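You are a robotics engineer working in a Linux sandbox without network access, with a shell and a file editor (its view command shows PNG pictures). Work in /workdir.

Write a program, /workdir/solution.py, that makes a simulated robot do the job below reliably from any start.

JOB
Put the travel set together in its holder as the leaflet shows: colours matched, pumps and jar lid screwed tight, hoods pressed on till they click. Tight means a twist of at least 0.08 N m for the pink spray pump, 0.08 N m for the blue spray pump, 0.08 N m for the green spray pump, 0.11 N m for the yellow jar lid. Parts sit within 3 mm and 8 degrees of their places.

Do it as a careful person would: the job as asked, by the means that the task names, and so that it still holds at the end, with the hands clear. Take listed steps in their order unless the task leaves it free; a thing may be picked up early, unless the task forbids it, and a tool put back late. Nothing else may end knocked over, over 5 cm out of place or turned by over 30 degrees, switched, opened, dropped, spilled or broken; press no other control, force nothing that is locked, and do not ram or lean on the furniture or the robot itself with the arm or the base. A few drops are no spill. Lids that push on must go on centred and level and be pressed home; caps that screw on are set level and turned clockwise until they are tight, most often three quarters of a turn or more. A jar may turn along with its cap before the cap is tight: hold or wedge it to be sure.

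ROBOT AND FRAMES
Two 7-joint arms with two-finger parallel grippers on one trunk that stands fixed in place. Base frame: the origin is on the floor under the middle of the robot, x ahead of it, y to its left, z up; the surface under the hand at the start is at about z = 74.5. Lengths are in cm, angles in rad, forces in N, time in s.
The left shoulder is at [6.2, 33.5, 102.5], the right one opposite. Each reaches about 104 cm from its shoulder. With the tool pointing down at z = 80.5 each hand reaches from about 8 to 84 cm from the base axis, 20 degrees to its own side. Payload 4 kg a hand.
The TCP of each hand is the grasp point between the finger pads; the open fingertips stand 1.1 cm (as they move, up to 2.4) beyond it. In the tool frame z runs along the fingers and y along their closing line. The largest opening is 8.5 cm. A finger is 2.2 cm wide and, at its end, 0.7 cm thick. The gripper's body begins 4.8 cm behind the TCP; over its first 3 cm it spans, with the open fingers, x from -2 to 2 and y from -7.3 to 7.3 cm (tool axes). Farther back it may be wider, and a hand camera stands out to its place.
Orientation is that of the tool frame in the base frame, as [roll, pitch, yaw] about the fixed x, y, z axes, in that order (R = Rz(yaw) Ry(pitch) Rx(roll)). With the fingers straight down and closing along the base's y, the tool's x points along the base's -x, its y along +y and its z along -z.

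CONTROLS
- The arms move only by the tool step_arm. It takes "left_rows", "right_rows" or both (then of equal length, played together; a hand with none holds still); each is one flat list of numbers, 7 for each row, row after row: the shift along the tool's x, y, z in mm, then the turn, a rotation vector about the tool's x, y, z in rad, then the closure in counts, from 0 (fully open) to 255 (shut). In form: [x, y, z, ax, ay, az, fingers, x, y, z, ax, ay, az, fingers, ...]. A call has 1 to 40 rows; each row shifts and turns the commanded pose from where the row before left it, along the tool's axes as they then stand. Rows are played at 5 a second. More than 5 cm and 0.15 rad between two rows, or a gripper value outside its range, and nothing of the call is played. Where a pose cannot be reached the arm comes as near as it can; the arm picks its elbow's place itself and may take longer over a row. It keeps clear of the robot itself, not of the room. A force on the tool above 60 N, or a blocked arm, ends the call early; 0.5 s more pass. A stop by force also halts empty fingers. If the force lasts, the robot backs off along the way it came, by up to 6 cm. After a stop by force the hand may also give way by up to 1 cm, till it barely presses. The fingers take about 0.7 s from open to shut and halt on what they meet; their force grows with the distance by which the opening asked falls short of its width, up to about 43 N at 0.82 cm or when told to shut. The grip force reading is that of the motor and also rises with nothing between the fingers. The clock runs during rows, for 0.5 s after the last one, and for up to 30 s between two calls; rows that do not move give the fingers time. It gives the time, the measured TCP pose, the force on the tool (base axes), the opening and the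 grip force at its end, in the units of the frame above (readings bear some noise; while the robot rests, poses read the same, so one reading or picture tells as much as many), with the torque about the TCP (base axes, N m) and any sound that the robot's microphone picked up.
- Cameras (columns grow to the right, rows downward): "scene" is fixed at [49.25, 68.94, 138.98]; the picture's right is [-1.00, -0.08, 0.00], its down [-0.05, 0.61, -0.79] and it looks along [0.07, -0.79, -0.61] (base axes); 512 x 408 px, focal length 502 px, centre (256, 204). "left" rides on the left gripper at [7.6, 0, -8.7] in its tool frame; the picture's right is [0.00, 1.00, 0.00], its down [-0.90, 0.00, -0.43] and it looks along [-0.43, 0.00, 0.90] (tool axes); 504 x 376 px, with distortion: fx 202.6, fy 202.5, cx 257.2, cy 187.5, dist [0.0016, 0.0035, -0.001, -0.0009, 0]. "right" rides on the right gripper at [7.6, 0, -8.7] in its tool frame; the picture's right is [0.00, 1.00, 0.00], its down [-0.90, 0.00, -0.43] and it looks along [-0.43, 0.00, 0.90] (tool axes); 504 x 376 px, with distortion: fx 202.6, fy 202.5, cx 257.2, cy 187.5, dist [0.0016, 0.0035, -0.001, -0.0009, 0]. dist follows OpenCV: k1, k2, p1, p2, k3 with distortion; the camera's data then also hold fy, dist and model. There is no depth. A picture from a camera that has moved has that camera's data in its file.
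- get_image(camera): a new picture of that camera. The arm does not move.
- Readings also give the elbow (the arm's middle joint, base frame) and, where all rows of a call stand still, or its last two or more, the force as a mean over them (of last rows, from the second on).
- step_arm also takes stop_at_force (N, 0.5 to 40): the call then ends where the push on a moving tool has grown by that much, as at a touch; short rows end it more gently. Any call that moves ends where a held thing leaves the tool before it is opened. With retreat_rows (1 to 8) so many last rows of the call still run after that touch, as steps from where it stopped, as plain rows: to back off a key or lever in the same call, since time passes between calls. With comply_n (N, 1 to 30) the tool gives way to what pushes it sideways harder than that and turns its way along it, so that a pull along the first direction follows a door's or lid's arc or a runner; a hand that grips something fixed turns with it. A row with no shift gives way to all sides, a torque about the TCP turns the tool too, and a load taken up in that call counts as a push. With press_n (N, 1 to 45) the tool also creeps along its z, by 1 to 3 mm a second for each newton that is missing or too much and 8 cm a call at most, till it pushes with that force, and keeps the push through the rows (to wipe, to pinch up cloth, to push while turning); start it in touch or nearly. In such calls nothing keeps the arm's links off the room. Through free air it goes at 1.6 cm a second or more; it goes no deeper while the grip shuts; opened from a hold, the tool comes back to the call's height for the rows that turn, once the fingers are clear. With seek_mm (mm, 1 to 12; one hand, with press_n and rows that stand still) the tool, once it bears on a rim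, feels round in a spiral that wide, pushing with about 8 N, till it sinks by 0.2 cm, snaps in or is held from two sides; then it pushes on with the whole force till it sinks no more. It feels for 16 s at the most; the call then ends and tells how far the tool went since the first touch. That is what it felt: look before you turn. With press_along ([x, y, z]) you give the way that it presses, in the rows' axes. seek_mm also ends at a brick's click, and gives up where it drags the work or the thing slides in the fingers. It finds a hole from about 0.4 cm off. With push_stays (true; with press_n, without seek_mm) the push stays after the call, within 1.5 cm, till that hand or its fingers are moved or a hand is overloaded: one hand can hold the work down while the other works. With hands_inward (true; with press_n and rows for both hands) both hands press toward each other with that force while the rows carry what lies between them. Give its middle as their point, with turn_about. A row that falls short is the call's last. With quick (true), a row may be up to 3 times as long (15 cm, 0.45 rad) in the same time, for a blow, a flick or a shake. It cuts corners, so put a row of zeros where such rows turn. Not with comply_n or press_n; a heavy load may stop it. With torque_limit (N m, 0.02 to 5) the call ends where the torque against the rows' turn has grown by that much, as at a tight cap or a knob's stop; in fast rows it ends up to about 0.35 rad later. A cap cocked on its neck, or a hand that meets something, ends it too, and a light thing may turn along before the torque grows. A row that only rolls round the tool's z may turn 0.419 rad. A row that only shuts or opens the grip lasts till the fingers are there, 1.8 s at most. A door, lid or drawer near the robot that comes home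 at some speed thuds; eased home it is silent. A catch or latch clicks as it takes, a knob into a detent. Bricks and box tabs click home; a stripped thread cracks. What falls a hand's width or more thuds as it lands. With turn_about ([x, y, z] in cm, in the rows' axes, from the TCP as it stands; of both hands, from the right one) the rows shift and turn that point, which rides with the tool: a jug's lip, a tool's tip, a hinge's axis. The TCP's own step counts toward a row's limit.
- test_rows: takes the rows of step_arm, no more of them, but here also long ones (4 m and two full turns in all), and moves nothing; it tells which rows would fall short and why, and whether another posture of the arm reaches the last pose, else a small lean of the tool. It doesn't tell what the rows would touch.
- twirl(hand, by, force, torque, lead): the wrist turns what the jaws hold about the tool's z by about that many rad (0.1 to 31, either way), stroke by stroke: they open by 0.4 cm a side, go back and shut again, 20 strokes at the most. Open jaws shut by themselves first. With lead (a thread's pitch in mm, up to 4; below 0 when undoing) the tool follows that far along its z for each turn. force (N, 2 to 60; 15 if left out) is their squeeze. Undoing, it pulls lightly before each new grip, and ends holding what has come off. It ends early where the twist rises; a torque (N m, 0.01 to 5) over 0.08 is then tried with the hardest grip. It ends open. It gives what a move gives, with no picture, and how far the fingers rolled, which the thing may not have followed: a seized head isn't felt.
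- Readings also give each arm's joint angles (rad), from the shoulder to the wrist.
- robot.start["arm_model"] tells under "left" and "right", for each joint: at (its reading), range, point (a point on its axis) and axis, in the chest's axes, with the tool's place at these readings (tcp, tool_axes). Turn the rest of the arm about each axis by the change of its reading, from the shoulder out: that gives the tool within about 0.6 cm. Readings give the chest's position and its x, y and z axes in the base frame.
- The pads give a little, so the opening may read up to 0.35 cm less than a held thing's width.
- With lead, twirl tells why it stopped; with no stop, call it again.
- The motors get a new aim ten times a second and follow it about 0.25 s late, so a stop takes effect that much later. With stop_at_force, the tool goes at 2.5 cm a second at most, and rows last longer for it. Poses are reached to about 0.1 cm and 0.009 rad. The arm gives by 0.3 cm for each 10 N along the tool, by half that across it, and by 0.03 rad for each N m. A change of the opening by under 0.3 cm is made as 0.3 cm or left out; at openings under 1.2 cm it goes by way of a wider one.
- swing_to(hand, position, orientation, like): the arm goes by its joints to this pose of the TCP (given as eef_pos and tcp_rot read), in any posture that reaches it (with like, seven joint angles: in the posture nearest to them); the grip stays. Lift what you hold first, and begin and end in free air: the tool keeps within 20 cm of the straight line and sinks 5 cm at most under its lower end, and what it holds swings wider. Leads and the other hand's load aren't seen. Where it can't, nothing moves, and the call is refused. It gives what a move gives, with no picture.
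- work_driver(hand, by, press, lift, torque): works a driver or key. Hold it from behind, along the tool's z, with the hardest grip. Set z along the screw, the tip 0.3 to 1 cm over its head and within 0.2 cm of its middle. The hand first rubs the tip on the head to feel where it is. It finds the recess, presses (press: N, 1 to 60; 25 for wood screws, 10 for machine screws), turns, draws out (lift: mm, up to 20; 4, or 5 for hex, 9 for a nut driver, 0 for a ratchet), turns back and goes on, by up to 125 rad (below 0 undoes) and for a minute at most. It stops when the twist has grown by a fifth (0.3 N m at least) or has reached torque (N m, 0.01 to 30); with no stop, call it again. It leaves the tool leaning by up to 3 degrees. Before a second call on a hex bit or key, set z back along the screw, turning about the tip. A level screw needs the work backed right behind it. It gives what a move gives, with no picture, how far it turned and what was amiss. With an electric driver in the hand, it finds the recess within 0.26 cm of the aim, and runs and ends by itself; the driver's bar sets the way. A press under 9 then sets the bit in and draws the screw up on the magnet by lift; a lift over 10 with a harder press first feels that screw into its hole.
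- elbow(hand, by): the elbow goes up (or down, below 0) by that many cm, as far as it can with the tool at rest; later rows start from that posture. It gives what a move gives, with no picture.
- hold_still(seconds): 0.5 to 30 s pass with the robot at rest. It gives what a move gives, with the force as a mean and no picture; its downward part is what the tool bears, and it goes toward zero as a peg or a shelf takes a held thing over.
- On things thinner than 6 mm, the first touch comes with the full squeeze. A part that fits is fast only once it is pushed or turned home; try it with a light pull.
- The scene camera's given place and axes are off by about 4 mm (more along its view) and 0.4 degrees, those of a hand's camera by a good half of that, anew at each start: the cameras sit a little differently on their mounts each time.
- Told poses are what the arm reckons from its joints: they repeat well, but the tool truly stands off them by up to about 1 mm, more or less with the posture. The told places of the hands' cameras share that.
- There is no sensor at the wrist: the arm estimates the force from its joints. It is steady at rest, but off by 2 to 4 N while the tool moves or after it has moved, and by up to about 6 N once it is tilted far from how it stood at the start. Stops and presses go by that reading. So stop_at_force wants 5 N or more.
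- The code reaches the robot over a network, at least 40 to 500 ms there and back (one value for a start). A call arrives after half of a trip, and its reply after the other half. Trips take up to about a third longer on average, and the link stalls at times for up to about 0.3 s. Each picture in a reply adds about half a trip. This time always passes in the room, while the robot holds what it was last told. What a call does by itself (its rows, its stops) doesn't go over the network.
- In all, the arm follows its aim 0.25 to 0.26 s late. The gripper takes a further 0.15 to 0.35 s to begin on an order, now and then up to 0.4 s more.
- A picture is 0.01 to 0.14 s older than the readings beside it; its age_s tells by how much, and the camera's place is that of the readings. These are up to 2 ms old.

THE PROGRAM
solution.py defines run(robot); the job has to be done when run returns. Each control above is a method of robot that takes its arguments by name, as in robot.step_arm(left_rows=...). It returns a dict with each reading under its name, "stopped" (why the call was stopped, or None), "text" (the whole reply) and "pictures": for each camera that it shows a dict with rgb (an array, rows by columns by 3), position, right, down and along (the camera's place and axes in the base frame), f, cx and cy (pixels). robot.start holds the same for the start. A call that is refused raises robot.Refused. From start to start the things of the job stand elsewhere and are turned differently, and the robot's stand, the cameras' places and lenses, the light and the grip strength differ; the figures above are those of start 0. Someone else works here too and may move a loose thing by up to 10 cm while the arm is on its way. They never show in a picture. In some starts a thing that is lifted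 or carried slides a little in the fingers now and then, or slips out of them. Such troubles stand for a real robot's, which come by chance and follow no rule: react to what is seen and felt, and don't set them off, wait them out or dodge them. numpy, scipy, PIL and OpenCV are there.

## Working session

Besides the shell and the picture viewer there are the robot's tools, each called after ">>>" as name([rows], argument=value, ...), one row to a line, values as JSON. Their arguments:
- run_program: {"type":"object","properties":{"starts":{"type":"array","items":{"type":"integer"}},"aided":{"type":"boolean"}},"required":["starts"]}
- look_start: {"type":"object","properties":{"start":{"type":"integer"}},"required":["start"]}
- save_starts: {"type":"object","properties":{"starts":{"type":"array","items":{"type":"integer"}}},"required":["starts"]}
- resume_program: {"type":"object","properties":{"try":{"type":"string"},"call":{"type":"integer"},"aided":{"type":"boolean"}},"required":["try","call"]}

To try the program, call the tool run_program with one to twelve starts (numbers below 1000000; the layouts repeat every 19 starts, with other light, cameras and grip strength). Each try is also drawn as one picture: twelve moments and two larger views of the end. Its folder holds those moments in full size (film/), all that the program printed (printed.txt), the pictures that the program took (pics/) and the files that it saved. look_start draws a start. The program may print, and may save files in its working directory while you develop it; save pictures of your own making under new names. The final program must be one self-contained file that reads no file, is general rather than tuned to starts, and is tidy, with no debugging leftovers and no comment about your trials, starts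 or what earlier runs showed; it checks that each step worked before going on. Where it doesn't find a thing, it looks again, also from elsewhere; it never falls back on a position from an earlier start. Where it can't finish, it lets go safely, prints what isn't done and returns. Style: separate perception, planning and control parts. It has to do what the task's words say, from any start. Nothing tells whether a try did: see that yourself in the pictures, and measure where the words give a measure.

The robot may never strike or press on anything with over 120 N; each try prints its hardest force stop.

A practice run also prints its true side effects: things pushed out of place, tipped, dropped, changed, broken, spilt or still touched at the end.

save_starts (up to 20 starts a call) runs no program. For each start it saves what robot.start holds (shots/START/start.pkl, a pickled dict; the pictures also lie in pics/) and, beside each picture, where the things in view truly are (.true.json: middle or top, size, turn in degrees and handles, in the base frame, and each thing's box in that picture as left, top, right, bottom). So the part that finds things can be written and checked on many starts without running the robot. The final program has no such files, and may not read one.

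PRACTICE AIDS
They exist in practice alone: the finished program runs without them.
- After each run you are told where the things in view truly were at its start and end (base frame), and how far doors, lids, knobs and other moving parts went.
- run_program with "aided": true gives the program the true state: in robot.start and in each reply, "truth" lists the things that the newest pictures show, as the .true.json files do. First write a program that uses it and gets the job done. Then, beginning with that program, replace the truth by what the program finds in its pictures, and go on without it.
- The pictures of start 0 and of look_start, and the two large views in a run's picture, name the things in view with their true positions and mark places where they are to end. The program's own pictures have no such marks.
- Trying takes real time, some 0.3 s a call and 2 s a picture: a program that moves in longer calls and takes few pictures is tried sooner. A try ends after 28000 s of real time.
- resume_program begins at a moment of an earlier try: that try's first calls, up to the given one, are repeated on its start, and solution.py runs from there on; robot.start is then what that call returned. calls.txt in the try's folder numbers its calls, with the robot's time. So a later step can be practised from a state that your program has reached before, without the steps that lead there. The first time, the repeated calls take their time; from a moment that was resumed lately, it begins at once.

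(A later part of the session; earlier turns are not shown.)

>>> run_program(starts=[108,112,118,119,116,101,102,104,105,103,107,110], aided=false)

```text
start 108: the program ran to its end; ended at 1539 s after 931 calls; force stops 0; side effects: none; picture: runs/027_start108/film.png
truly, at the start (base frame, cm): travel set holder middle [44.3, -2.7, 75.8], turned 36.0 degrees; pink travel bottle middle [36.7, 33.4, 79.5], turned -28.0 degrees; blue travel bottle middle [28.2, 13.2, 78.7], turned -174.0 degrees; green travel bottle middle [39.2, 21.4, 79.5], turned 79.0 degrees; yellow travel jar middle [39.4, 11.0, 77.2], turned -52.0 degrees; pink spray pump middle [45.9, -21.1, 75.8], turned -96.0 degrees; pink pump hood middle [29.3, -29.9, 75.8], turned -127.0 degrees; blue spray pump middle [41.6, -37.2, 76.6], turned -107.0 degrees; blue pump hood middle [53.1, -45.7, 75.8], turned -21.0 degrees; green spray pump middle [36.8, -47.2, 75.8], turned -35.0 degrees; green pump hood middle [32.4, -22.5, 75.8], turned 69.0 degrees; yellow jar lid middle [47.1, 14.7, 75.9], turned 147.0 degrees; pump rack middle [45.1, -32.7, 78.2], turned -83.0 degrees; bottle board middle [42.0, 22.9, 74.9], turned -93.0 degrees; travel set leaflet middle [75.9, -11.3, 87.8], turned -77.0 degrees; teal face towel middle [61.6, -58.9, 76.5], its own corners [[67.7, -68.8, 75.9], [54.8, -59.0, 74.8], [54.3, -60.2, 78.6], [71.9, -49.8, 74.8]], 32% lying open
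truly, at the end (base frame, cm): travel set holder middle [44.6, -2.5, 75.8], turned 35.0 degrees; pink travel bottle middle [37.5, -7.5, 79.2], turned -57.0 degrees; blue travel bottle middle [41.9, -4.4, 79.2], turned -144.0 degrees; green travel bottle middle [46.3, -1.3, 79.2], turned -145.0 degrees; yellow travel jar middle [51.3, 2.3, 77.1], turned 124.0 degrees; pink spray pump middle [37.5, -7.5, 80.9], turned -70.0 degrees; pink pump hood middle [37.5, -7.5, 85.1], turned -91.0 degrees; blue spray pump middle [41.9, -4.4, 80.9], turned -69.0 degrees; blue pump hood middle [41.9, -4.4, 85.1], turned 106.0 degrees; green spray pump middle [46.3, -1.3, 80.9], turned -11.0 degrees; green pump hood middle [46.3, -1.3, 85.1], turned -39.0 degrees; yellow jar lid middle [51.3, 2.3, 79.1], turned 150.0 degrees; teal face towel middle [61.6, -58.9, 76.5], its own corners [[67.7, -68.8, 75.9], [54.8, -59.0, 74.8], [54.3, -60.2, 78.6], [71.9, -49.8, 74.8]], 32% lying open; pump rack middle [45.1, -32.7, 78.2], turned -83.0 degrees; bottle board middle [42.0, 22.9, 74.9], turned -93.0 degrees
The travel set is complete.

start 112: the program ran to its end; ended at 1779 s after 950 calls; force stops 0; side effects: none; picture: runs/027_start112/film.png
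truly, at the start (base frame, cm): travel set holder middle [37.5, 12.4, 75.8], turned 169.0 degrees; pink travel bottle middle [32.8, 47.2, 79.5], turned -143.0 degrees; blue travel bottle middle [43.9, 28.1, 79.5], turned -85.0 degrees; green travel bottle middle [41.0, 38.5, 79.5], turned 154.0 degrees; yellow travel jar middle [27.0, 24.9, 77.1], turned -14.0 degrees; pink spray pump middle [42.6, -26.4, 76.6], turned 1.0 degrees; pink pump hood middle [43.2, -34.3, 76.6], turned -16.0 degrees; blue spray pump middle [32.9, -21.4, 77.3], turned -148.0 degrees; blue pump hood middle [28.4, -21.2, 75.8], turned 143.0 degrees; green spray pump middle [31.4, -11.0, 75.8], turned -140.0 degrees; green pump hood middle [48.4, -11.7, 75.8], turned -83.0 degrees; yellow jar lid middle [46.2, 43.8, 75.9], turned 100.0 degrees; pump rack middle [41.5, -24.0, 78.2], turned -90.0 degrees; bottle board middle [38.2, 35.1, 74.9], turned -105.0 degrees; travel set leaflet middle [76.0, -1.2, 87.8], turned -105.0 degrees
truly, at the end (base frame, cm): travel set holder middle [37.7, 12.6, 75.8], turned 169.0 degrees; pink travel bottle middle [46.2, 11.0, 79.2], turned 168.0 degrees; blue travel bottle middle [40.9, 12.0, 79.2], turned 77.0 degrees; green travel bottle middle [35.7, 13.0, 79.2], turned -102.0 degrees; yellow travel jar middle [29.5, 14.2, 77.1], turned 77.0 degrees; pink spray pump middle [46.2, 11.0, 80.9], turned -8.0 degrees; pink pump hood middle [46.2, 11.0, 85.1], turned -147.0 degrees; blue spray pump middle [40.9, 12.0, 80.9], turned 74.0 degrees; blue pump hood middle [40.9, 12.0, 85.1], turned -121.0 degrees; green spray pump middle [35.7, 13.0, 80.9], turned 81.0 degrees; green pump hood middle [35.7, 13.0, 85.1], turned 132.0 degrees; yellow jar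 lid middle [29.5, 14.2, 79.1], turned 89.0 degrees; teal face towel middle [61.5, -49.0, 76.5], its own corners [[67.7, -58.8, 75.9], [54.8, -49.0, 74.8], [54.3, -50.2, 78.6], [71.9, -39.8, 74.8]], 32% lying open; bottle board middle [38.2, 35.1, 74.9], turned -105.0 degrees; pump rack middle [41.5, -24.0, 78.2], turned -90.0 degrees
The travel set is complete.

start 118: the program ran to its end; ended at 1342 s after 923 calls; force stops 0; side effects: none; picture: runs/027_start118/film.png
truly, at the start (base frame, cm): travel set holder middle [34.0, -3.2, 75.8], turned -91.0 degrees; pink travel bottle middle [42.2, 20.0, 79.5], turned -156.0 degrees; blue travel bottle middle [55.0, 25.1, 79.5], turned -145.0 degrees; green travel bottle middle [31.7, 38.2, 76.1], turned -23.0 degrees; yellow travel jar middle [41.2, 28.1, 77.4], turned 176.0 degrees; pink spray pump middle [34.2, -37.5, 75.9], turned -176.0 degrees; pink pump hood middle [55.6, -21.5, 75.7], turned -18.0 degrees; blue spray pump middle [46.1, -45.3, 75.8], turned 149.0 degrees; blue pump hood middle [45.4, -34.2, 76.6], turned 46.0 degrees; green spray pump middle [47.4, -22.1, 75.8], turned -90.0 degrees; green pump hood middle [37.6, -47.0, 75.8], turned 57.0 degrees; yellow jar lid middle [44.7, 36.3, 75.8], turned 142.0 degrees; pump rack middle [46.5, -34.0, 78.2], turned -90.0 degrees; bottle board middle [48.4, 24.7, 74.9], turned -92.0 degrees; travel set leaflet middle [79.2, -8.1, 87.8], turned -90.0 degrees
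truly, at the end (base frame, cm): travel set holder middle [34.0, -3.3, 75.8], turned -92.0 degrees; pink travel bottle middle [34.3, 5.4, 79.2], turned -3.0 degrees; blue travel bottle middle [34.1, -0.1, 79.2], turned 178.0 degrees; green travel bottle middle [33.9, -5.4, 79.2], turned 87.0 degrees; yellow travel jar middle [33.7, -11.6, 77.1], turned -3.0 degrees; pink spray pump middle [34.3, 5.4, 80.9], turned -11.0 degrees; pink pump hood middle [34.3, 5.4, 85.1], turned -8.0 degrees; blue spray pump middle [34.1, -0.1, 80.9], turned -7.0 degrees; blue pump hood middle [34.1, -0.1, 85.1], turned -179.0 degrees; green spray pump middle [33.9, -5.4, 80.9], turned -67.0 degrees; green pump hood middle [33.9, -5.4, 85.1], turned -64.0 degrees; yellow jar lid middle [33.7, -11.6, 79.1], turned -1.0 degrees; pump rack middle [46.5, -34.0, 78.2], turned -90.0 degrees; teal face towel middle [66.5, -59.0, 76.5], its own corners [[72.7, -68.8, 75.9], [59.8, -59.0, 74.8], [59.3, -60.2, 78.6], [76.9, -49.8, 74.8]], 32% lying open; bottle board middle [48.4, 24.7, 74.9], turned -92.0 degrees
green bottle: the green bottle is no longer where it was
blue pump: the blue pump slipped out of the fingers
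The travel set is complete.

start 119: the program ran to its end; ended at 1624 s after 1028 calls; force stops 0; side effects: none; picture: runs/027_start119/film.png
truly, at the start (base frame, cm): travel set holder middle [39.8, -2.7, 75.8], turned -108.0 degrees; pink travel bottle middle [60.4, 30.1, 79.5], turned 15.0 degrees; blue travel bottle middle [39.6, 30.7, 78.7], turned -32.0 degrees; green travel bottle middle [45.8, 14.0, 79.5], turned 36.0 degrees; yellow travel jar middle [59.7, 19.2, 77.4], turned -162.0 degrees; pink spray pump middle [52.8, -19.7, 75.8], turned 50.0 degrees; pink pump hood middle [50.7, -36.4, 76.6], turned -149.0 degrees; blue spray pump middle [58.1, -21.8, 75.8], turned -129.0 degrees; blue pump hood middle [41.1, -33.3, 75.8], turned 121.0 degrees; green spray pump middle [44.0, -24.9, 75.8], turned 60.0 degrees; green pump hood middle [53.0, -44.4, 76.6], turned 172.0 degrees; yellow jar lid middle [38.5, 14.6, 75.1], turned 160.0 degrees; pump rack middle [54.8, -34.2, 78.2], turned -84.0 degrees; bottle board middle [52.8, 24.2, 74.9], turned -92.0 degrees; travel set leaflet middle [83.9, -15.7, 87.8], turned -89.0 degrees; teal face towel middle [71.5, -59.0, 76.5], its own corners [[77.7, -68.8, 75.9], [64.8, -59.0, 74.8], [64.3, -60.2, 78.6], [81.9, -49.8, 74.8]], 32% lying open
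truly, at the end (base frame, cm): travel set holder middle [40.0, -2.7, 75.8], turned -109.0 degrees; pink travel bottle middle [42.8, 5.6, 79.2], turned 71.0 degrees; blue travel bottle middle [41.1, 0.5, 79.2], turned 161.0 degrees; green travel bottle middle [39.4, -4.6, 79.2], turned 70.0 degrees; yellow travel jar middle [37.3, -10.5, 77.1], turned 70.0 degrees; pink spray pump middle [42.8, 5.6, 80.9], turned 28.0 degrees; pink pump hood middle [42.8, 5.6, 85.1], turned 88.0 degrees; blue spray pump middle [41.1, 0.5, 80.9], turned -38.0 degrees; blue pump hood middle [41.1, 0.5, 85.1], turned 36.0 degrees; green spray pump middle [39.4, -4.6, 80.9], turned -64.0 degrees; green pump hood middle [39.4, -4.6, 85.1], turned -30.0 degrees; yellow jar lid middle [37.3, -10.5, 79.1], turned -138.0 degrees; pump rack middle [54.8, -34.2, 78.2], turned -84.0 degrees; teal face towel middle [71.5, -59.0, 76.5], its own corners [[77.7, -68.8, 75.9], [64.8, -59.0, 74.8], [64.3, -60.2, 78.6], [81.9, -49.8, 74.8]], 32% lying open; bottle board middle [52.8, 24.2, 74.9], turned -92.0 degrees
pink pump: no grip takes the pink pump to its place
The travel set is complete.

start 116: the program ran to its end; ended at 1460 s after 897 calls; force stops 0; side effects: none; picture: runs/027_start116/film.png
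truly, at the start (base frame, cm): travel set holder middle [52.4, 4.0, 75.8], turned -1.0 degrees; pink travel bottle middle [58.7, 12.4, 76.1], turned -145.0 degrees; blue travel bottle middle [38.1, 20.8, 78.7], turned 153.0 degrees; green travel bottle middle [32.6, 35.4, 78.7], turned -146.0 degrees; yellow travel jar middle [52.2, 22.8, 77.4], turned 30.0 degrees; pink spray pump middle [33.8, -21.7, 75.8], turned -29.0 degrees; pink pump hood middle [33.3, -39.7, 75.8], turned -47.0 degrees; blue spray pump middle [56.3, -36.1, 75.8], turned 179.0 degrees; blue pump hood middle [46.7, -29.5, 76.6], turned 104.0 degrees; green spray pump middle [30.2, -32.2, 75.8], turned 16.0 degrees; green pump hood middle [50.6, -13.8, 75.7], turned 177.0 degrees; yellow jar lid middle [44.2, 36.9, 75.7], turned 10.0 degrees; bottle board middle [51.1, 27.1, 74.9], turned -65.0 degrees; pump rack middle [47.4, -26.5, 78.2], turned -86.0 degrees; travel set leaflet middle [83.2, -2.8, 87.8], turned -79.0 degrees; teal face towel middle [66.6, -53.9, 76.5], its own corners [[72.7, -63.8, 75.9], [59.8, -54.0, 74.8], [59.3, -55.2, 78.6], [76.9, -44.8, 74.8]], 32% lying open
truly, at the end (base frame, cm): travel set holder middle [52.5, 3.9, 75.8], turned -2.0 degrees; pink travel bottle middle [43.8, 4.2, 79.2], turned -2.0 degrees; blue travel bottle middle [49.2, 4.0, 79.2], turned 88.0 degrees; green travel bottle middle [54.6, 3.9, 79.2], turned -92.0 degrees; yellow travel jar middle [60.7, 3.7, 77.1], turned -91.0 degrees; pink spray pump middle [43.8, 4.2, 80.9], turned -72.0 degrees; pink pump hood middle [43.8, 4.2, 85.1], turned -48.0 degrees; blue spray pump middle [49.2, 4.0, 80.9], turned -85.0 degrees; blue pump hood middle [49.2, 4.0, 85.1], turned -110.0 degrees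; green spray pump middle [54.6, 3.9, 80.9], turned -107.0 degrees; green pump hood middle [54.6, 3.9, 85.1], turned -106.0 degrees; yellow jar lid middle [60.7, 3.7, 79.1], turned -101.0 degrees; teal face towel middle [66.6, -53.9, 76.5], its own corners [[72.7, -63.8, 75.9], [59.8, -54.0, 74.8], [59.3, -55.2, 78.6], [76.9, -44.8, 74.8]], 32% lying open; pump rack middle [47.4, -26.5, 78.2], turned -86.0 degrees; bottle board middle [51.1, 27.1, 74.9], turned -65.0 degrees
The travel set is complete.

start 101: the program ran to its end; ended at 1271 s after 869 calls; force stops 0; side effects: none; picture: runs/027_start101/film.png
truly, at the start (base frame, cm): travel set holder middle [52.4, 2.4, 75.8], turned 89.0 degrees; pink travel bottle middle [42.2, 17.0, 78.7], turned -149.0 degrees; blue travel bottle middle [65.0, 15.7, 78.7], turned -160.0 degrees; green travel bottle middle [63.0, 25.2, 79.5], turned 119.0 degrees; yellow travel jar middle [43.9, 39.6, 76.6], turned -33.0 degrees; pink spray pump middle [57.2, -25.1, 76.6], turned -72.0 degrees; pink pump hood middle [56.1, -16.9, 75.8], turned 24.0 degrees; blue spray pump middle [56.2, -43.9, 75.8], turned 116.0 degrees; blue pump hood middle [48.9, -37.3, 76.6], turned -120.0 degrees; green spray pump middle [57.1, -34.8, 76.6], turned 138.0 degrees; green pump hood middle [48.3, -16.6, 75.8], turned 106.0 degrees; yellow jar lid middle [47.2, 31.1, 75.9], turned 152.0 degrees; bottle board middle [56.5, 29.0, 74.9], turned -90.0 degrees; pump rack middle [58.4, -32.2, 78.2], turned -92.0 degrees; travel set leaflet middle [89.7, 6.4, 87.8], turned -73.0 degrees
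truly, at the end (base frame, cm): travel set holder middle [52.6, 2.5, 75.8], turned 88.0 degrees; pink travel bottle middle [52.4, -6.2, 79.2], turned 88.0 degrees; blue travel bottle middle [52.5, -0.8, 79.2], turned 177.0 degrees; green travel bottle middle [52.7, 4.6, 79.2], turned -3.0 degrees; yellow travel jar middle [52.9, 10.8, 77.1], turned 176.0 degrees; pink spray pump middle [52.4, -6.2, 80.9], turned -66.0 degrees; pink pump hood middle [52.4, -6.2, 85.1], turned 90.0 degrees; green spray pump middle [52.7, 4.6, 80.9], turned 46.0 degrees; green pump hood middle [52.7, 4.6, 85.1], turned -166.0 degrees; yellow jar lid middle [52.9, 10.8, 79.1], turned 37.0 degrees; pump rack middle [58.4, -32.2, 78.2], turned -92.0 degrees; bottle board middle [56.5, 29.0, 74.9], turned -90.0 degrees; teal face towel middle [76.6, -53.9, 76.5], its own corners [[82.7, -63.8, 75.9], [69.8, -54.0, 74.8], [69.3, -55.2, 78.6], [86.9, -44.8, 74.8]], 32% lying open
The travel set is complete.

start 102: the program ran to its end; ended at 1428 s after 974 calls; force stops 0; side effects: none; picture: runs/027_start102/film.png
truly, at the start (base frame, cm): travel set holder middle [48.5, -8.8, 75.8], turned -138.0 degrees; pink travel bottle middle [37.3, 25.3, 79.5], turned -180.0 degrees; blue travel bottle middle [27.8, 22.7, 78.7], turned -86.0 degrees; green travel bottle middle [41.1, 17.2, 79.5], turned -52.0 degrees; yellow travel jar middle [50.0, 7.8, 77.0], turned -27.0 degrees; pink spray pump middle [29.6, -43.8, 75.7], turned 162.0 degrees; pink pump hood middle [41.9, -25.8, 75.8], turned -116.0 degrees; blue spray pump middle [28.0, -29.9, 75.8], turned -80.0 degrees; blue pump hood middle [39.8, -50.5, 76.6], turned 106.0 degrees; green spray pump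 middle [39.6, -45.1, 76.6], turned 11.0 degrees; green pump hood middle [45.0, -50.8, 76.6], turned 163.0 degrees; yellow jar lid middle [30.7, 11.4, 75.1], turned -31.0 degrees; pump rack middle [41.8, -40.9, 78.2], turned -80.0 degrees; bottle board middle [47.4, 21.2, 74.9], turned -73.0 degrees; teal face towel middle [61.5, -64.0, 76.5], its own corners [[67.7, -73.8, 75.9], [54.8, -64.0, 74.8], [54.3, -65.2, 78.6], [71.9, -54.8, 74.8]], 32% lying open
truly, at the end (base frame, cm): travel set holder middle [48.5, -8.8, 75.8], turned -138.0 degrees; pink travel bottle middle [55.0, -3.0, 79.2], turned -138.0 degrees; blue travel bottle middle [50.9, -6.6, 79.2], turned 131.0 degrees; green travel bottle middle [47.0, -10.2, 79.2], turned -48.0 degrees; yellow travel jar middle [42.4, -14.4, 77.1], turned 134.0 degrees; pink spray pump middle [55.0, -3.0, 80.9], turned 83.0 degrees; pink pump hood middle [55.0, -3.0, 85.1], turned -14.0 degrees; blue spray pump middle [50.9, -6.6, 80.9], turned 151.0 degrees; blue pump hood middle [50.9, -6.6, 85.1], turned -68.0 degrees; green spray pump middle [47.0, -10.2, 80.9], turned -86.0 degrees; green pump hood middle [47.0, -10.2, 85.1], turned -50.0 degrees; yellow jar lid middle [42.4, -14.4, 79.1], turned -137.0 degrees; pump rack middle [41.8, -40.9, 78.2], turned -80.0 degrees; teal face towel middle [61.5, -64.0, 76.5], its own corners [[67.7, -73.8, 75.9], [54.8, -64.0, 74.8], [54.3, -65.2, 78.6], [71.9, -54.8, 74.8]], 32% lying open; bottle board middle [47.4, 21.2, 74.9], turned -73.0 degrees
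The travel set is complete.

start 104: the program ran to its end; ended at 1824 s after 977 calls; force stops 0; side effects: none; picture: runs/027_start104/film.png
truly, at the start (base frame, cm): travel set holder middle [50.0, -3.5, 75.8], turned 65.0 degrees; pink travel bottle middle [64.2, 20.7, 79.5], turned 6.0 degrees; blue travel bottle middle [41.8, 12.2, 76.1], turned 14.0 degrees; green travel bottle middle [51.1, 41.9, 76.1], turned -130.0 degrees; yellow travel jar middle [43.4, 33.5, 76.6], turned 179.0 degrees; pink spray pump middle [51.3, -24.1, 75.8], turned -132.0 degrees; pink pump hood middle [57.2, -29.0, 76.6], turned 95.0 degrees; blue spray pump middle [49.4, -31.7, 76.6], turned -120.0 degrees; blue pump hood middle [50.4, -39.6, 76.6], turned 97.0 degrees; green spray pump middle [56.2, -35.0, 76.6], turned 118.0 degrees; green pump hood middle [65.1, -47.1, 75.7], turned -176.0 degrees; yellow jar lid middle [55.1, 15.8, 75.9], turned -54.0 degrees; bottle board middle [56.5, 24.0, 74.9], turned -90.0 degrees; pump rack middle [57.5, -34.3, 78.2], turned -88.0 degrees
truly, at the end (base frame, cm): travel set holder middle [50.2, -3.5, 75.8], turned 64.0 degrees; pink travel bottle middle [46.4, -11.3, 79.2], turned 154.0 degrees; blue travel bottle middle [48.8, -6.4, 79.2], turned -116.0 degrees; green travel bottle middle [51.1, -1.5, 79.2], turned -116.0 degrees; yellow travel jar middle [53.8, 4.1, 77.1], turned 65.0 degrees; pink spray pump middle [46.4, -11.3, 80.9], turned -45.0 degrees; pink pump hood middle [46.4, -11.3, 85.1], turned 158.0 degrees; blue spray pump middle [48.8, -6.4, 80.9], turned 165.0 degrees; blue pump hood middle [48.8, -6.4, 85.1], turned -52.0 degrees; green spray pump middle [51.1, -1.5, 80.9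], turned 93.0 degrees; green pump hood middle [51.1, -1.5, 85.1], turned -140.0 degrees; yellow jar lid middle [53.8, 4.1, 79.1], turned 166.0 degrees; pump rack middle [57.5, -34.3, 78.2], turned -88.0 degrees; teal face towel middle [76.5, -59.0, 76.5], its own corners [[82.7, -68.8, 75.9], [69.8, -59.0, 74.8], [69.3, -60.2, 78.6], [86.9, -49.8, 74.8]], 32% lying open; bottle board middle [56.5, 24.0, 74.9], turned -90.0 degrees
The travel set is complete.

start 105: the program ran to its end; ended at 1588 s after 897 calls; force stops 0; side effects: none; picture: runs/027_start105/film.png
truly, at the start (base frame, cm): travel set holder middle [58.5, 2.5, 75.8], turned -4.0 degrees; pink travel bottle middle [64.1, 28.2, 79.5], turned -117.0 degrees; blue travel bottle middle [58.0, 35.5, 79.5], turned -135.0 degrees; green travel bottle middle [56.4, 25.2, 79.5], turned 120.0 degrees; yellow travel jar middle [59.0, 12.4, 76.6], turned -176.0 degrees; pink spray pump middle [42.6, -39.6, 75.8], turned 66.0 degrees; pink pump hood middle [63.8, -34.5, 76.6], turned 101.0 degrees; blue spray pump middle [41.9, -34.8, 75.8], turned -126.0 degrees; blue pump hood middle [52.1, -39.9, 76.6], turned -132.0 degrees; green spray pump middle [60.2, -21.3, 75.7], turned 94.0 degrees; green pump hood middle [44.7, -29.0, 75.7], turned 89.0 degrees; yellow jar lid middle [51.1, 17.4, 75.1], turned 79.0 degrees; bottle board middle [60.1, 30.3, 74.9], turned -117.0 degrees; pump rack middle [56.3, -35.3, 78.2], turned -90.0 degrees
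truly, at the end (base frame, cm): travel set holder middle [58.7, 2.6, 75.8], turned -4.0 degrees; pink travel bottle middle [50.0, 3.2, 79.2], turned -6.0 degrees; blue travel bottle middle [55.5, 2.9, 79.2], turned 86.0 degrees; green travel bottle middle [60.8, 2.5, 79.2], turned -96.0 degrees; yellow travel jar middle [67.0, 2.0, 77.1], turned -95.0 degrees; pink spray pump middle [50.0, 3.2, 80.9], turned -49.0 degrees; pink pump hood middle [50.0, 3.2, 85.1], turned -77.0 degrees; blue spray pump middle [55.5, 2.9, 80.9], turned -92.0 degrees; blue pump hood middle [55.5, 2.9, 85.1], turned -162.0 degrees; green spray pump middle [60.8, 2.5, 80.9], turned 52.0 degrees; green pump hood middle [60.8, 2.5, 85.1], turned -27.0 degrees; yellow jar lid middle [67.0, 2.0, 79.1], turned 51.0 degrees; pump rack middle [56.3, -35.3, 78.2], turned -90.0 degrees; bottle board middle [60.1, 30.3, 74.9], turned -117.0 degrees; teal face towel middle [76.6, -58.9, 76.5], its own corners [[82.7, -68.8, 75.9], [69.8, -59.0, 74.8], [69.3, -60.2, 78.6], [86.9, -49.8, 74.8]], 32% lying open
pink hood: no grip takes the pink hood to its place
The travel set is complete.

start 103: the program ran to its end; ended at 1672 s after 1007 calls; force stops 0; side effects: none; picture: runs/027_start103/film.png
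truly, at the start (base frame, cm): travel set holder middle [56.7, -1.9, 75.8], turned -171.0 degrees; pink travel bottle middle [37.7, 29.3, 76.1], turned -117.0 degrees; blue travel bottle middle [40.9, 10.2, 76.1], turned 26.0 degrees; green travel bottle middle [63.4, 37.3, 78.7], turned 109.0 degrees; yellow travel jar middle [57.5, 14.4, 77.4], turned -119.0 degrees; pink spray pump middle [57.9, -14.3, 75.8], turned -112.0 degrees; pink pump hood middle [37.3, -23.0, 75.8], turned -105.0 degrees; blue spray pump middle [50.1, -48.5, 75.8], turned -77.0 degrees; blue pump hood middle [37.0, -35.5, 75.8], turned -147.0 degrees; green spray pump middle [45.7, -21.4, 75.8], turned -10.0 degrees; green pump hood middle [38.5, -42.9, 75.8], turned -48.0 degrees; yellow jar lid middle [59.0, 23.0, 75.9], turned -18.0 degrees; bottle board middle [54.9, 22.3, 74.9], turned -95.0 degrees; pump rack middle [51.5, -34.0, 78.2], turned -90.0 degrees
truly, at the end (base frame, cm): travel set holder middle [57.0, -1.7, 75.8], turned -171.0 degrees; pink travel bottle middle [65.6, -0.4, 79.2], turned 7.0 degrees; blue travel bottle middle [60.3, -1.2, 79.2], turned 9.0 degrees; green travel bottle middle [55.0, -2.0, 79.2], turned 97.0 degrees; yellow travel jar middle [48.9, -2.9, 77.1], turned -171.0 degrees; pink spray pump middle [65.6, -0.4, 80.9], turned -66.0 degrees; pink pump hood middle [65.6, -0.4, 85.1], turned -159.0 degrees; blue spray pump middle [60.3, -1.2, 80.9], turned 38.0 degrees; blue pump hood middle [60.3, -1.2, 85.1], turned -105.0 degrees; green spray pump middle [55.0, -2.0, 80.9], turned 142.0 degrees; green pump hood middle [55.0, -2.0, 85.1], turned 93.0 degrees; yellow jar lid middle [48.9, -2.9, 79.1], turned -150.0 degrees; pump rack middle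 [51.5, -34.0, 78.2], turned -90.0 degrees; teal face towel middle [71.5, -59.0, 76.5], its own corners [[77.7, -68.8, 75.9], [64.8, -59.0, 74.8], [64.3, -60.2, 78.6], [81.9, -49.8, 74.8]], 32% lying open; bottle board middle [54.9, 22.3, 74.9], turned -95.0 degrees
green hood: the green hood is no longer where it was
The travel set is complete.

start 107: the program ran to its end; ended at 1567 s after 946 calls; force stops 0; side effects: none; picture: runs/027_start107/film.png
truly, at the start (base frame, cm): travel set holder middle [33.2, -7.8, 75.8], turned -113.0 degrees; pink travel bottle middle [50.4, 18.1, 79.5], turned 175.0 degrees; blue travel bottle middle [28.2, 24.3, 78.7], turned 92.0 degrees; green travel bottle middle [39.1, 13.5, 79.5], turned 51.0 degrees; yellow travel jar middle [27.4, 16.5, 76.6], turned 27.0 degrees; pink spray pump middle [46.2, -19.6, 75.8], turned -90.0 degrees; pink pump hood middle [32.1, -35.0, 76.6], turned 135.0 degrees; blue spray pump middle [42.6, -45.1, 76.6], turned 75.0 degrees; blue pump hood middle [35.1, -29.7, 76.6], turned -139.0 degrees; green spray pump middle [49.8, -35.2, 76.6], turned 167.0 degrees; green pump hood middle [48.5, -41.9, 76.6], turned -171.0 degrees; yellow jar lid middle [50.5, 5.6, 75.7], turned 110.0 degrees; pump rack middle [41.6, -34.7, 78.2], turned -105.0 degrees; bottle board middle [42.6, 17.0, 74.9], turned -91.0 degrees; teal face towel middle [61.6, -63.9, 76.5], its own corners [[67.7, -73.8, 75.9], [54.8, -64.0, 74.8], [54.3, -65.2, 78.6], [71.9, -54.8, 74.8]], 32% lying open; travel set leaflet middle [76.6, -14.7, 87.8], turned -107.0 degrees
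truly, at the end (base frame, cm): travel set holder middle [33.4, -7.7, 75.8], turned -114.0 degrees; pink travel bottle middle [36.9, 0.3, 79.2], turned 155.0 degrees; blue travel bottle middle [34.7, -4.6, 79.2], turned -24.0 degrees; green travel bottle middle [32.6, -9.6, 79.2], turned 66.0 degrees; yellow travel jar middle [30.1, -15.3, 77.1], turned 156.0 degrees; pink spray pump middle [36.9, 0.3, 80.9], turned 58.0 degrees; pink pump hood middle [36.9, 0.3, 85.1], turned 7.0 degrees; blue spray pump middle [34.7, -4.6, 80.9], turned -110.0 degrees; blue pump hood middle [34.7, -4.6, 85.1], turned 90.0 degrees; green spray pump middle [32.6, -9.6, 80.9], turned 171.0 degrees; green pump hood middle [32.6, -9.6, 85.1], turned -92.0 degrees; yellow jar lid middle [30.1, -15.3, 79.1], turned 11.0 degrees; pump rack middle [41.6, -34.7, 78.2], turned -105.0 degrees; teal face towel middle [61.6, -63.9, 76.5], its own corners [[67.7, -73.8, 75.9], [54.8, -64.0, 74.8], [54.3, -65.2, 78.6], [71.9, -54.8, 74.8]], 32% lying open
The travel set is complete.

start 110: the program ran to its end; ended at 1682 s after 990 calls; force stops 0; side effects: none; picture: runs/027_start110/film.png
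truly, at the start (base frame, cm): travel set holder middle [58.5, 6.9, 75.8], turned -168.0 degrees; pink travel bottle middle [53.7, 42.3, 78.7], turned 177.0 degrees; blue travel bottle middle [45.0, 24.0, 78.7], turned 156.0 degrees; green travel bottle middle [63.8, 19.6, 79.5], turned 72.0 degrees; yellow travel jar middle [45.5, 30.6, 77.1], turned -159.0 degrees; pink spray pump middle [68.1, -13.3, 75.8], turned 44.0 degrees; pink pump hood middle [56.4, -41.3, 75.8], turned 169.0 degrees; blue spray pump middle [46.8, -20.0, 75.8], turned -4.0 degrees; blue pump hood middle [58.7, -28.2, 76.6], turned -110.0 degrees; green spray pump middle [60.6, -33.7, 76.6], turned 3.0 degrees; green pump hood middle [47.4, -26.3, 75.7], turned 103.0 degrees; yellow jar lid middle [54.3, 18.4, 75.9], turned 88.0 degrees; pump rack middle [58.5, -25.1, 78.2], turned -86.0 degrees; bottle board middle [56.4, 27.7, 74.9], turned -95.0 degrees
truly, at the end (base frame, cm): travel set holder middle [58.7, 6.8, 75.8], turned -168.0 degrees; blue travel bottle middle [62.0, 7.5, 79.2], turned 103.0 degrees; green travel bottle middle [56.7, 6.4, 79.2], turned -169.0 degrees; yellow travel jar middle [50.6, 5.1, 77.1], turned -168.0 degrees; blue pump hood middle [62.0, 7.5, 85.1], turned -92.0 degrees; green spray pump middle [56.7, 6.4, 80.9], turned 153.0 degrees; green pump hood middle [56.7, 6.4, 85.1], turned -178.0 degrees; yellow jar lid middle [50.6, 5.1, 79.1], turned 160.0 degrees; bottle board middle [56.4, 27.7, 74.9], turned -95.0 degrees; teal face towel middle [76.6, -53.9, 76.5], its own corners [[82.7, -63.8, 75.9], [69.8, -54.0, 74.8], [69.3, -55.2, 78.6], [86.9, -44.8, 74.8]], 32% lying open; pump rack middle [58.6, -25.1, 78.2], turned -86.0 degrees
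blue bottle: the blue bottle is no longer where it was
The travel set is complete.
```

View /workdir/runs/027_start110/film.png

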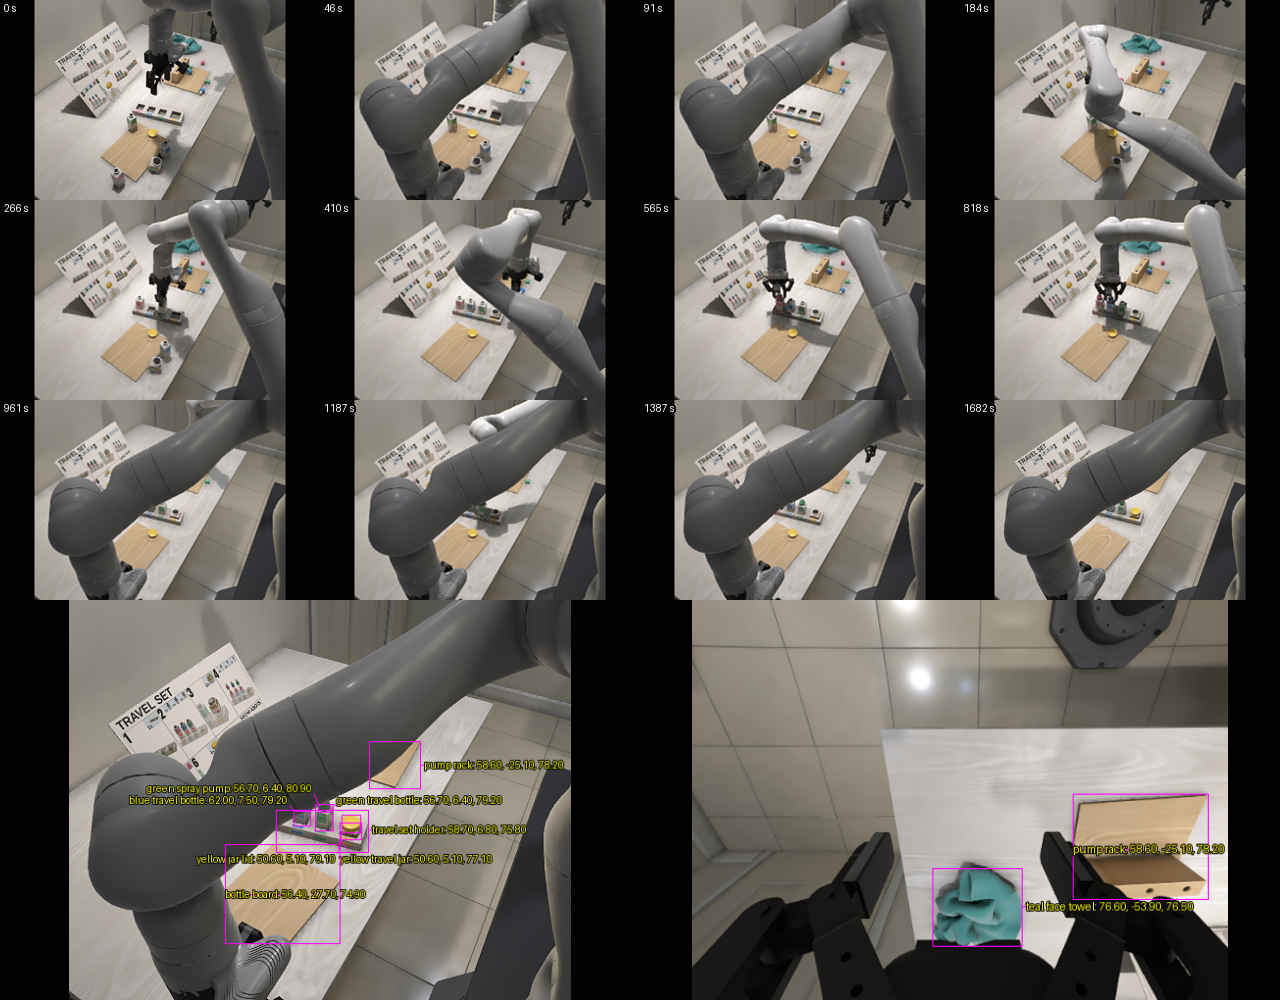

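View /workdir/runs/027_start101/film.png

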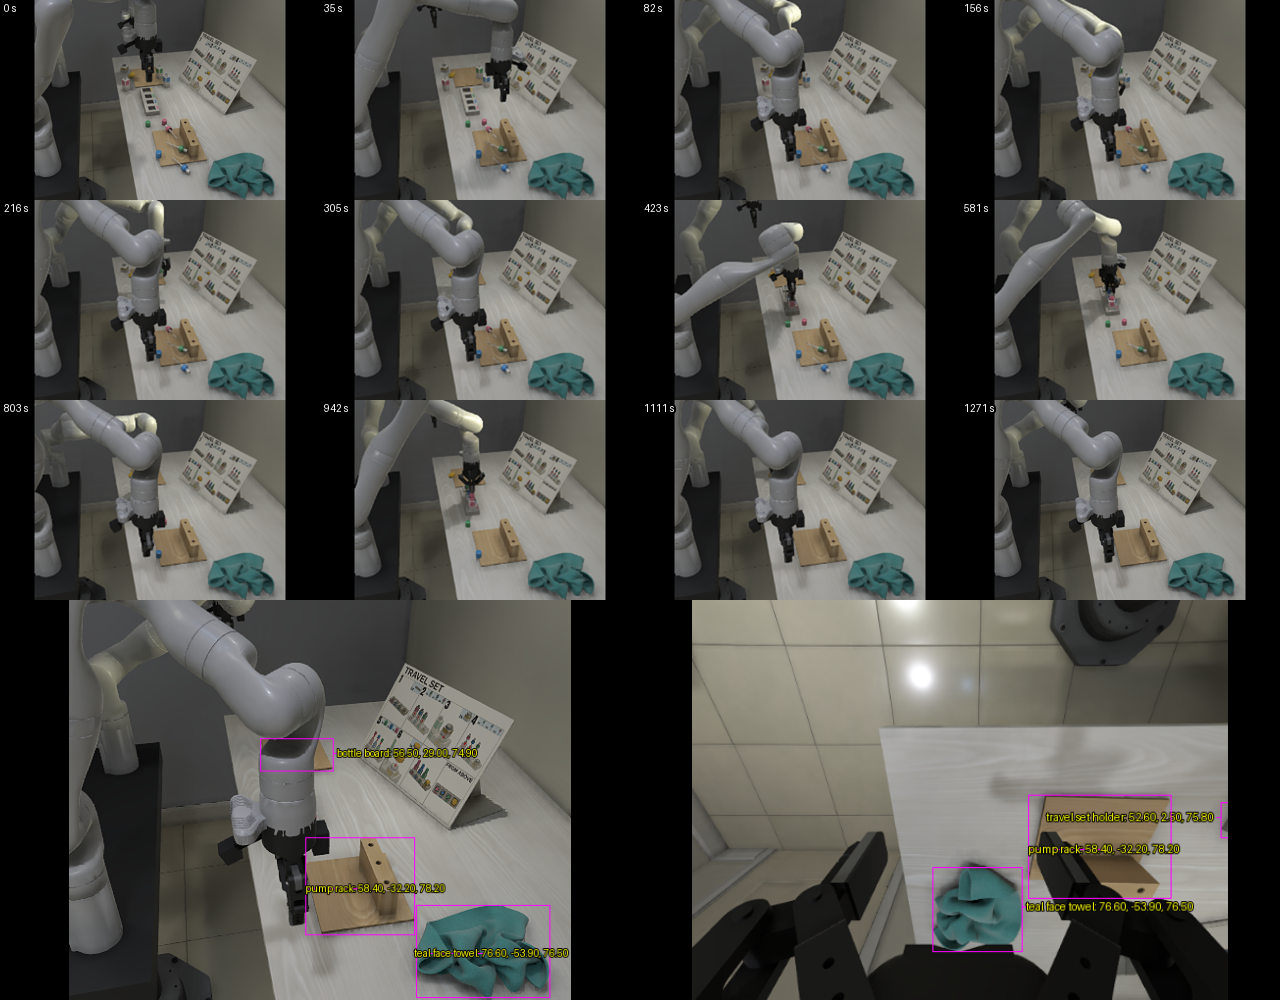

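```bash
cd /workdir && cat dev/tw.py && grep -H "setback\|SWING\|NUDGE\|RELAY\|thud\|crack\|leant\|amiss" runs/027_*/trace.txt | sed 's/np.float64//g; s/array//g; s/runs.027_//; s/.trace.txt//' | cut -c1-190; for d in runs/027_*; do echo -n "$d snaps: "; grep -c "snap" $d/trace.txt; done
```

```text
import sys,re,glob
for f in sorted(sum((glob.glob('/workdir/runs/%s*/trace.txt'%a) for a in sys.argv[1:]),[])):
    cur=None; seq=[]
    for l in open(f):
        m=re.search(r'== (\w+ \w+)',l)
        if m: cur=m.group(1)
        m=re.search(r'twist (-?\d+) (\w+) z (\S+) gap (\S+) T (\S+)',l)
        if m: seq.append((int(m.group(1)),m.group(2)=='True',m.group(5)))
        if seq and ('seated? '+cur in l or 'setback' in l):
            print(f.split('/')[-2][4:],cur,'sum',sum(s[0] for s in seq),' '.join('%d%s'%(a,'*(%s)'%t if s else '') for a,s,t in seq),l[l.find('['):].strip()[:40]); seq=[]
start101: 666.7 #450   plan ('right', (11.8), 'w0.4+1.9', 'tilt 25 yaw 139', 'RELAY')
start102: 336.2 #254   plan ('right', (8.7), 'w2.5+1.9', 'tilt 15 yaw -110', 'RELAY')
start102: 408.3 #298   !! setback the holder is no longer where it was ['run', 'assemble', 'advance', 'bring', 'deliver', 'insert', 'sight']
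start102: 633.9 #437     SWING [ 26.93 -23.45 109.13] tilt 18 yaw 92 [ 2.28 -0.7   0.89  1.94  0.53  1.68  0.24]
start102: 636.1 #438     SWING [ 27.78 -22.91 107.5 ] tilt 30 yaw 90 [ 1.72 -0.46  0.5   2.04  0.53  1.51  0.33]
start102: 637.9 #439     SWING [ 28.9  -24.07 107.5 ] tilt 34 yaw 92 [ 1.31 -0.23  0.15  2.09  0.55  1.42  0.34]
start102: 640.1 #440     SWING [ 27.29 -26.63 107.5 ] tilt 30 yaw 100 [ 0.76 -0.07 -0.27  2.    0.52  1.48  0.54]
start102: 820.7 #552   plan ('right', (5.7), 'w2.5+1.2', 'tilt 15 yaw 9', 'RELAY')
start102: 879.5 #590     step_arm {'the right forearm leant on something, up to 22': ''}
start103: 141.3 #83   plan ('left', (4.2), 'w3.2+1.9', 'tilt 0 yaw -28', 'RELAY')
start103: 660.6 #397   plan ('right', (4.4), 'w2.5+1.9', 'tilt 0 yaw -168', 'RELAY')
start103: 915.1 #533   plan ('right', (5.1), 'w2.5+1.9', 'tilt 15 yaw -10', 'RELAY')
start103:1326.6 #787   !! setback the green hood is no longer where it was ['run', 'run', 'assemble', 'advance', 'bring', 'pick', 'sight']
start104: 438.6 #253   plan ('right', (5.3), 'w2.5+1.9', 'tilt 15 yaw -133', 'RELAY')
start104: 705.6 #382   plan ('right', (8.2), 'w0.4+1.9', 'tilt 22 yaw -151', 'RELAY')
start104: 972.0 #509   plan ('right', (9.1), 'w0.4+1.2', 'tilt 13 yaw 139', 'RELAY')
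start104:1442.6 #768   plan ('right', (4.8), 'w2.3+1.9', 'tilt 15 yaw 95', 'RELAY')
start105:1045.4 #577   NUDGE None
start105:1045.4 #577   !! setback no grip takes the pink hood to its place ['_run_code', '<module>', 'run', 'run', 'assemble', 'advance', 'bring']
start105:1153.3 #650   plan ('right', (4.3), 'w2.3+1.9', 'tilt 15 yaw 2', 'RELAY')
start107: 597.7 #369   plan ('right', (8.8), 'w0.4+1.9', 'tilt 3 yaw -15', 'RELAY')
start107: 648.7 #398   plan ('left', (5.7), 'w2.5+1.2', 'tilt 15 yaw 39', 'RELAY')
start107: 904.6 #533   NUDGE ('right', ([ 50.04, -37.38,  80.19]), 'tilt 0 yaw -19', ([ 2.38, -0.31,  0.  ]))
start108: 582.3 #362   plan ('right', (5.3), 'w2.5+0.7', 'tilt 0 yaw -113', 'RELAY')
start108: 835.7 #501   plan ('right', (5.3), 'w2.5+1.9', 'tilt 15 yaw -36', 'RELAY')
start108: 884.1 #530   plan ('left', (4.6), 'w2.5+1.9', 'tilt 15 yaw -1', 'RELAY')
start110: 214.4 #125   !! setback the blue bottle is no longer where it was ['run', 'run', 'assemble', 'advance', 'bring', 'pick', 'sight']
start110: 427.2 #271   plan ('right', (7.1), 'w2.5+1.2', 'tilt 0 yaw 135', 'RELAY')
start110: 685.0 #411   plan ('right', (5.3), 'w2.5+1.9', 'tilt 15 yaw -95', 'RELAY')
start110: 942.2 #551   plan ('right', (9.0), 'w0.4+1.9', 'tilt 4 yaw -87', 'RELAY')
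start112: 446.9 #255   NUDGE ('right', ([ 41.68, -28.3 ,  80.17]), 'tilt 0 yaw -4', ([-2.38, -0.31,  0.  ]))
start112: 484.0 #275   NUDGE ('right', ([ 41.67, -28.38,  80.19]), 'tilt 0 yaw -4', ([-2.38,  0.31,  0.  ]))
start112: 520.6 #295   plan ('right', (14.4), 'w0.4+0.7', 'tilt 39 yaw 104', 'RELAY')
start112: 807.5 #433   plan ('right', (8.6), 'w0.4+1.9', 'tilt 4 yaw 153', 'RELAY')
start116: 392.6 #260   plan ('right', (4.6), 'w2.5+1.9', 'tilt 0 yaw -29', 'RELAY')
start116: 620.2 #390   plan ('right', (5.6), 'w2.5+1.9', 'tilt 15 yaw 179', 'RELAY')
start116: 900.7 #545     SWING [ 55.84  -7.13 122.39] tilt 60 yaw -19 [ 2.87 -1.1   1.89  1.03 -0.03  1.36 -1.69]
start116: 902.9 #546     SWING [ 51.45 -11.48 135.05] tilt 59 yaw -8 [ 2.56 -0.9   1.62  1.07  0.01  1.35 -1.22]
start116: 905.1 #547     SWING [ 45.02 -10.68 142.58] tilt 57 yaw 6 [ 2.29 -0.68  1.39  1.07  0.01  1.34 -0.77]
start116: 907.2 #548     SWING [ 40.19  -5.39 144.12] tilt 53 yaw 49 [ 2.02 -0.46  1.14  1.07  0.02  1.33 -0.32]
start116: 909.3 #549     SWING [ 39.22   1.75 139.71] tilt 46 yaw 91 [ 1.74 -0.26  0.86  1.06  0.06  1.32  0.11]
start116: 911.4 #550     SWING [ 42.18   7.57 130.32] tilt 38 yaw 111 [ 1.59 -0.06  0.68  1.06  0.14  1.32  0.53]
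start116: 913.7 #551     SWING [ 47.27   9.81 117.59] tilt 27 yaw 131 [1.32 0.17 0.46 1.06 0.13 1.3  0.99]
start116: 916.6 #552     SWING [ 51.95   8.12 107.5 ] tilt 14 yaw 155 [1.05 0.39 0.2  1.06 0.16 1.29 1.43]
start116: 918.9 #553     SWING [ 53.34   3.07 107.5 ] tilt 0 yaw 177 [0.84 0.61 0.08 0.95 0.1  1.39 1.94]
start118: 225.8 #167   plan ('left', (4.8), 'w3.2+1.9', 'tilt 15 yaw -24', 'RELAY')
start118: 286.1 #201   !! setback the green bottle is no longer where it was ['run', 'run', 'assemble', 'advance', 'bring', 'pick', 'sight']
start118: 591.3 #410   plan ('right', (9.4), 'w2.5+0.7', 'tilt 15 yaw 149', 'RELAY')
start118: 622.3 #426   !! setback the blue pump slipped out of the fingers ['bring', 'set_down', 'approach', 'touch', 'play', 'call', 'lose_load']
start119: 358.5 #253   plan ('right', (5.4), 'w2.5+1.9', 'tilt 15 yaw 140', 'RELAY')
start119: 408.4 #282   plan ('left', (4.6), 'w2.5+1.9', 'tilt 15 yaw -0', 'RELAY')
start119: 465.9 #315   plan ('left', (4.6), 'w2.5+1.9', 'tilt 15 yaw 0', 'RELAY')
start119: 522.7 #348   plan ('left', (4.6), 'w2.5+1.9', 'tilt 15 yaw -0', 'RELAY')
start119: 568.2 #370   !! setback no grip takes the pink pump to its place ['_run_code', '<module>', 'run', 'run', 'assemble', 'advance', 'bring']
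start119: 771.5 #490   plan ('right', (6.6), 'w2.5+1.9', 'tilt 15 yaw 61', 'RELAY')
runs/027_start101 snaps: 3
runs/027_start102 snaps: 3
runs/027_start103 snaps: 3
runs/027_start104 snaps: 3
runs/027_start105 snaps: 3
runs/027_start107 snaps: 3
runs/027_start108 snaps: 3
runs/027_start110 snaps: 3
runs/027_start112 snaps: 3
runs/027_start116 snaps: 3
runs/027_start118 snaps: 3
runs/027_start119 snaps: 3
```

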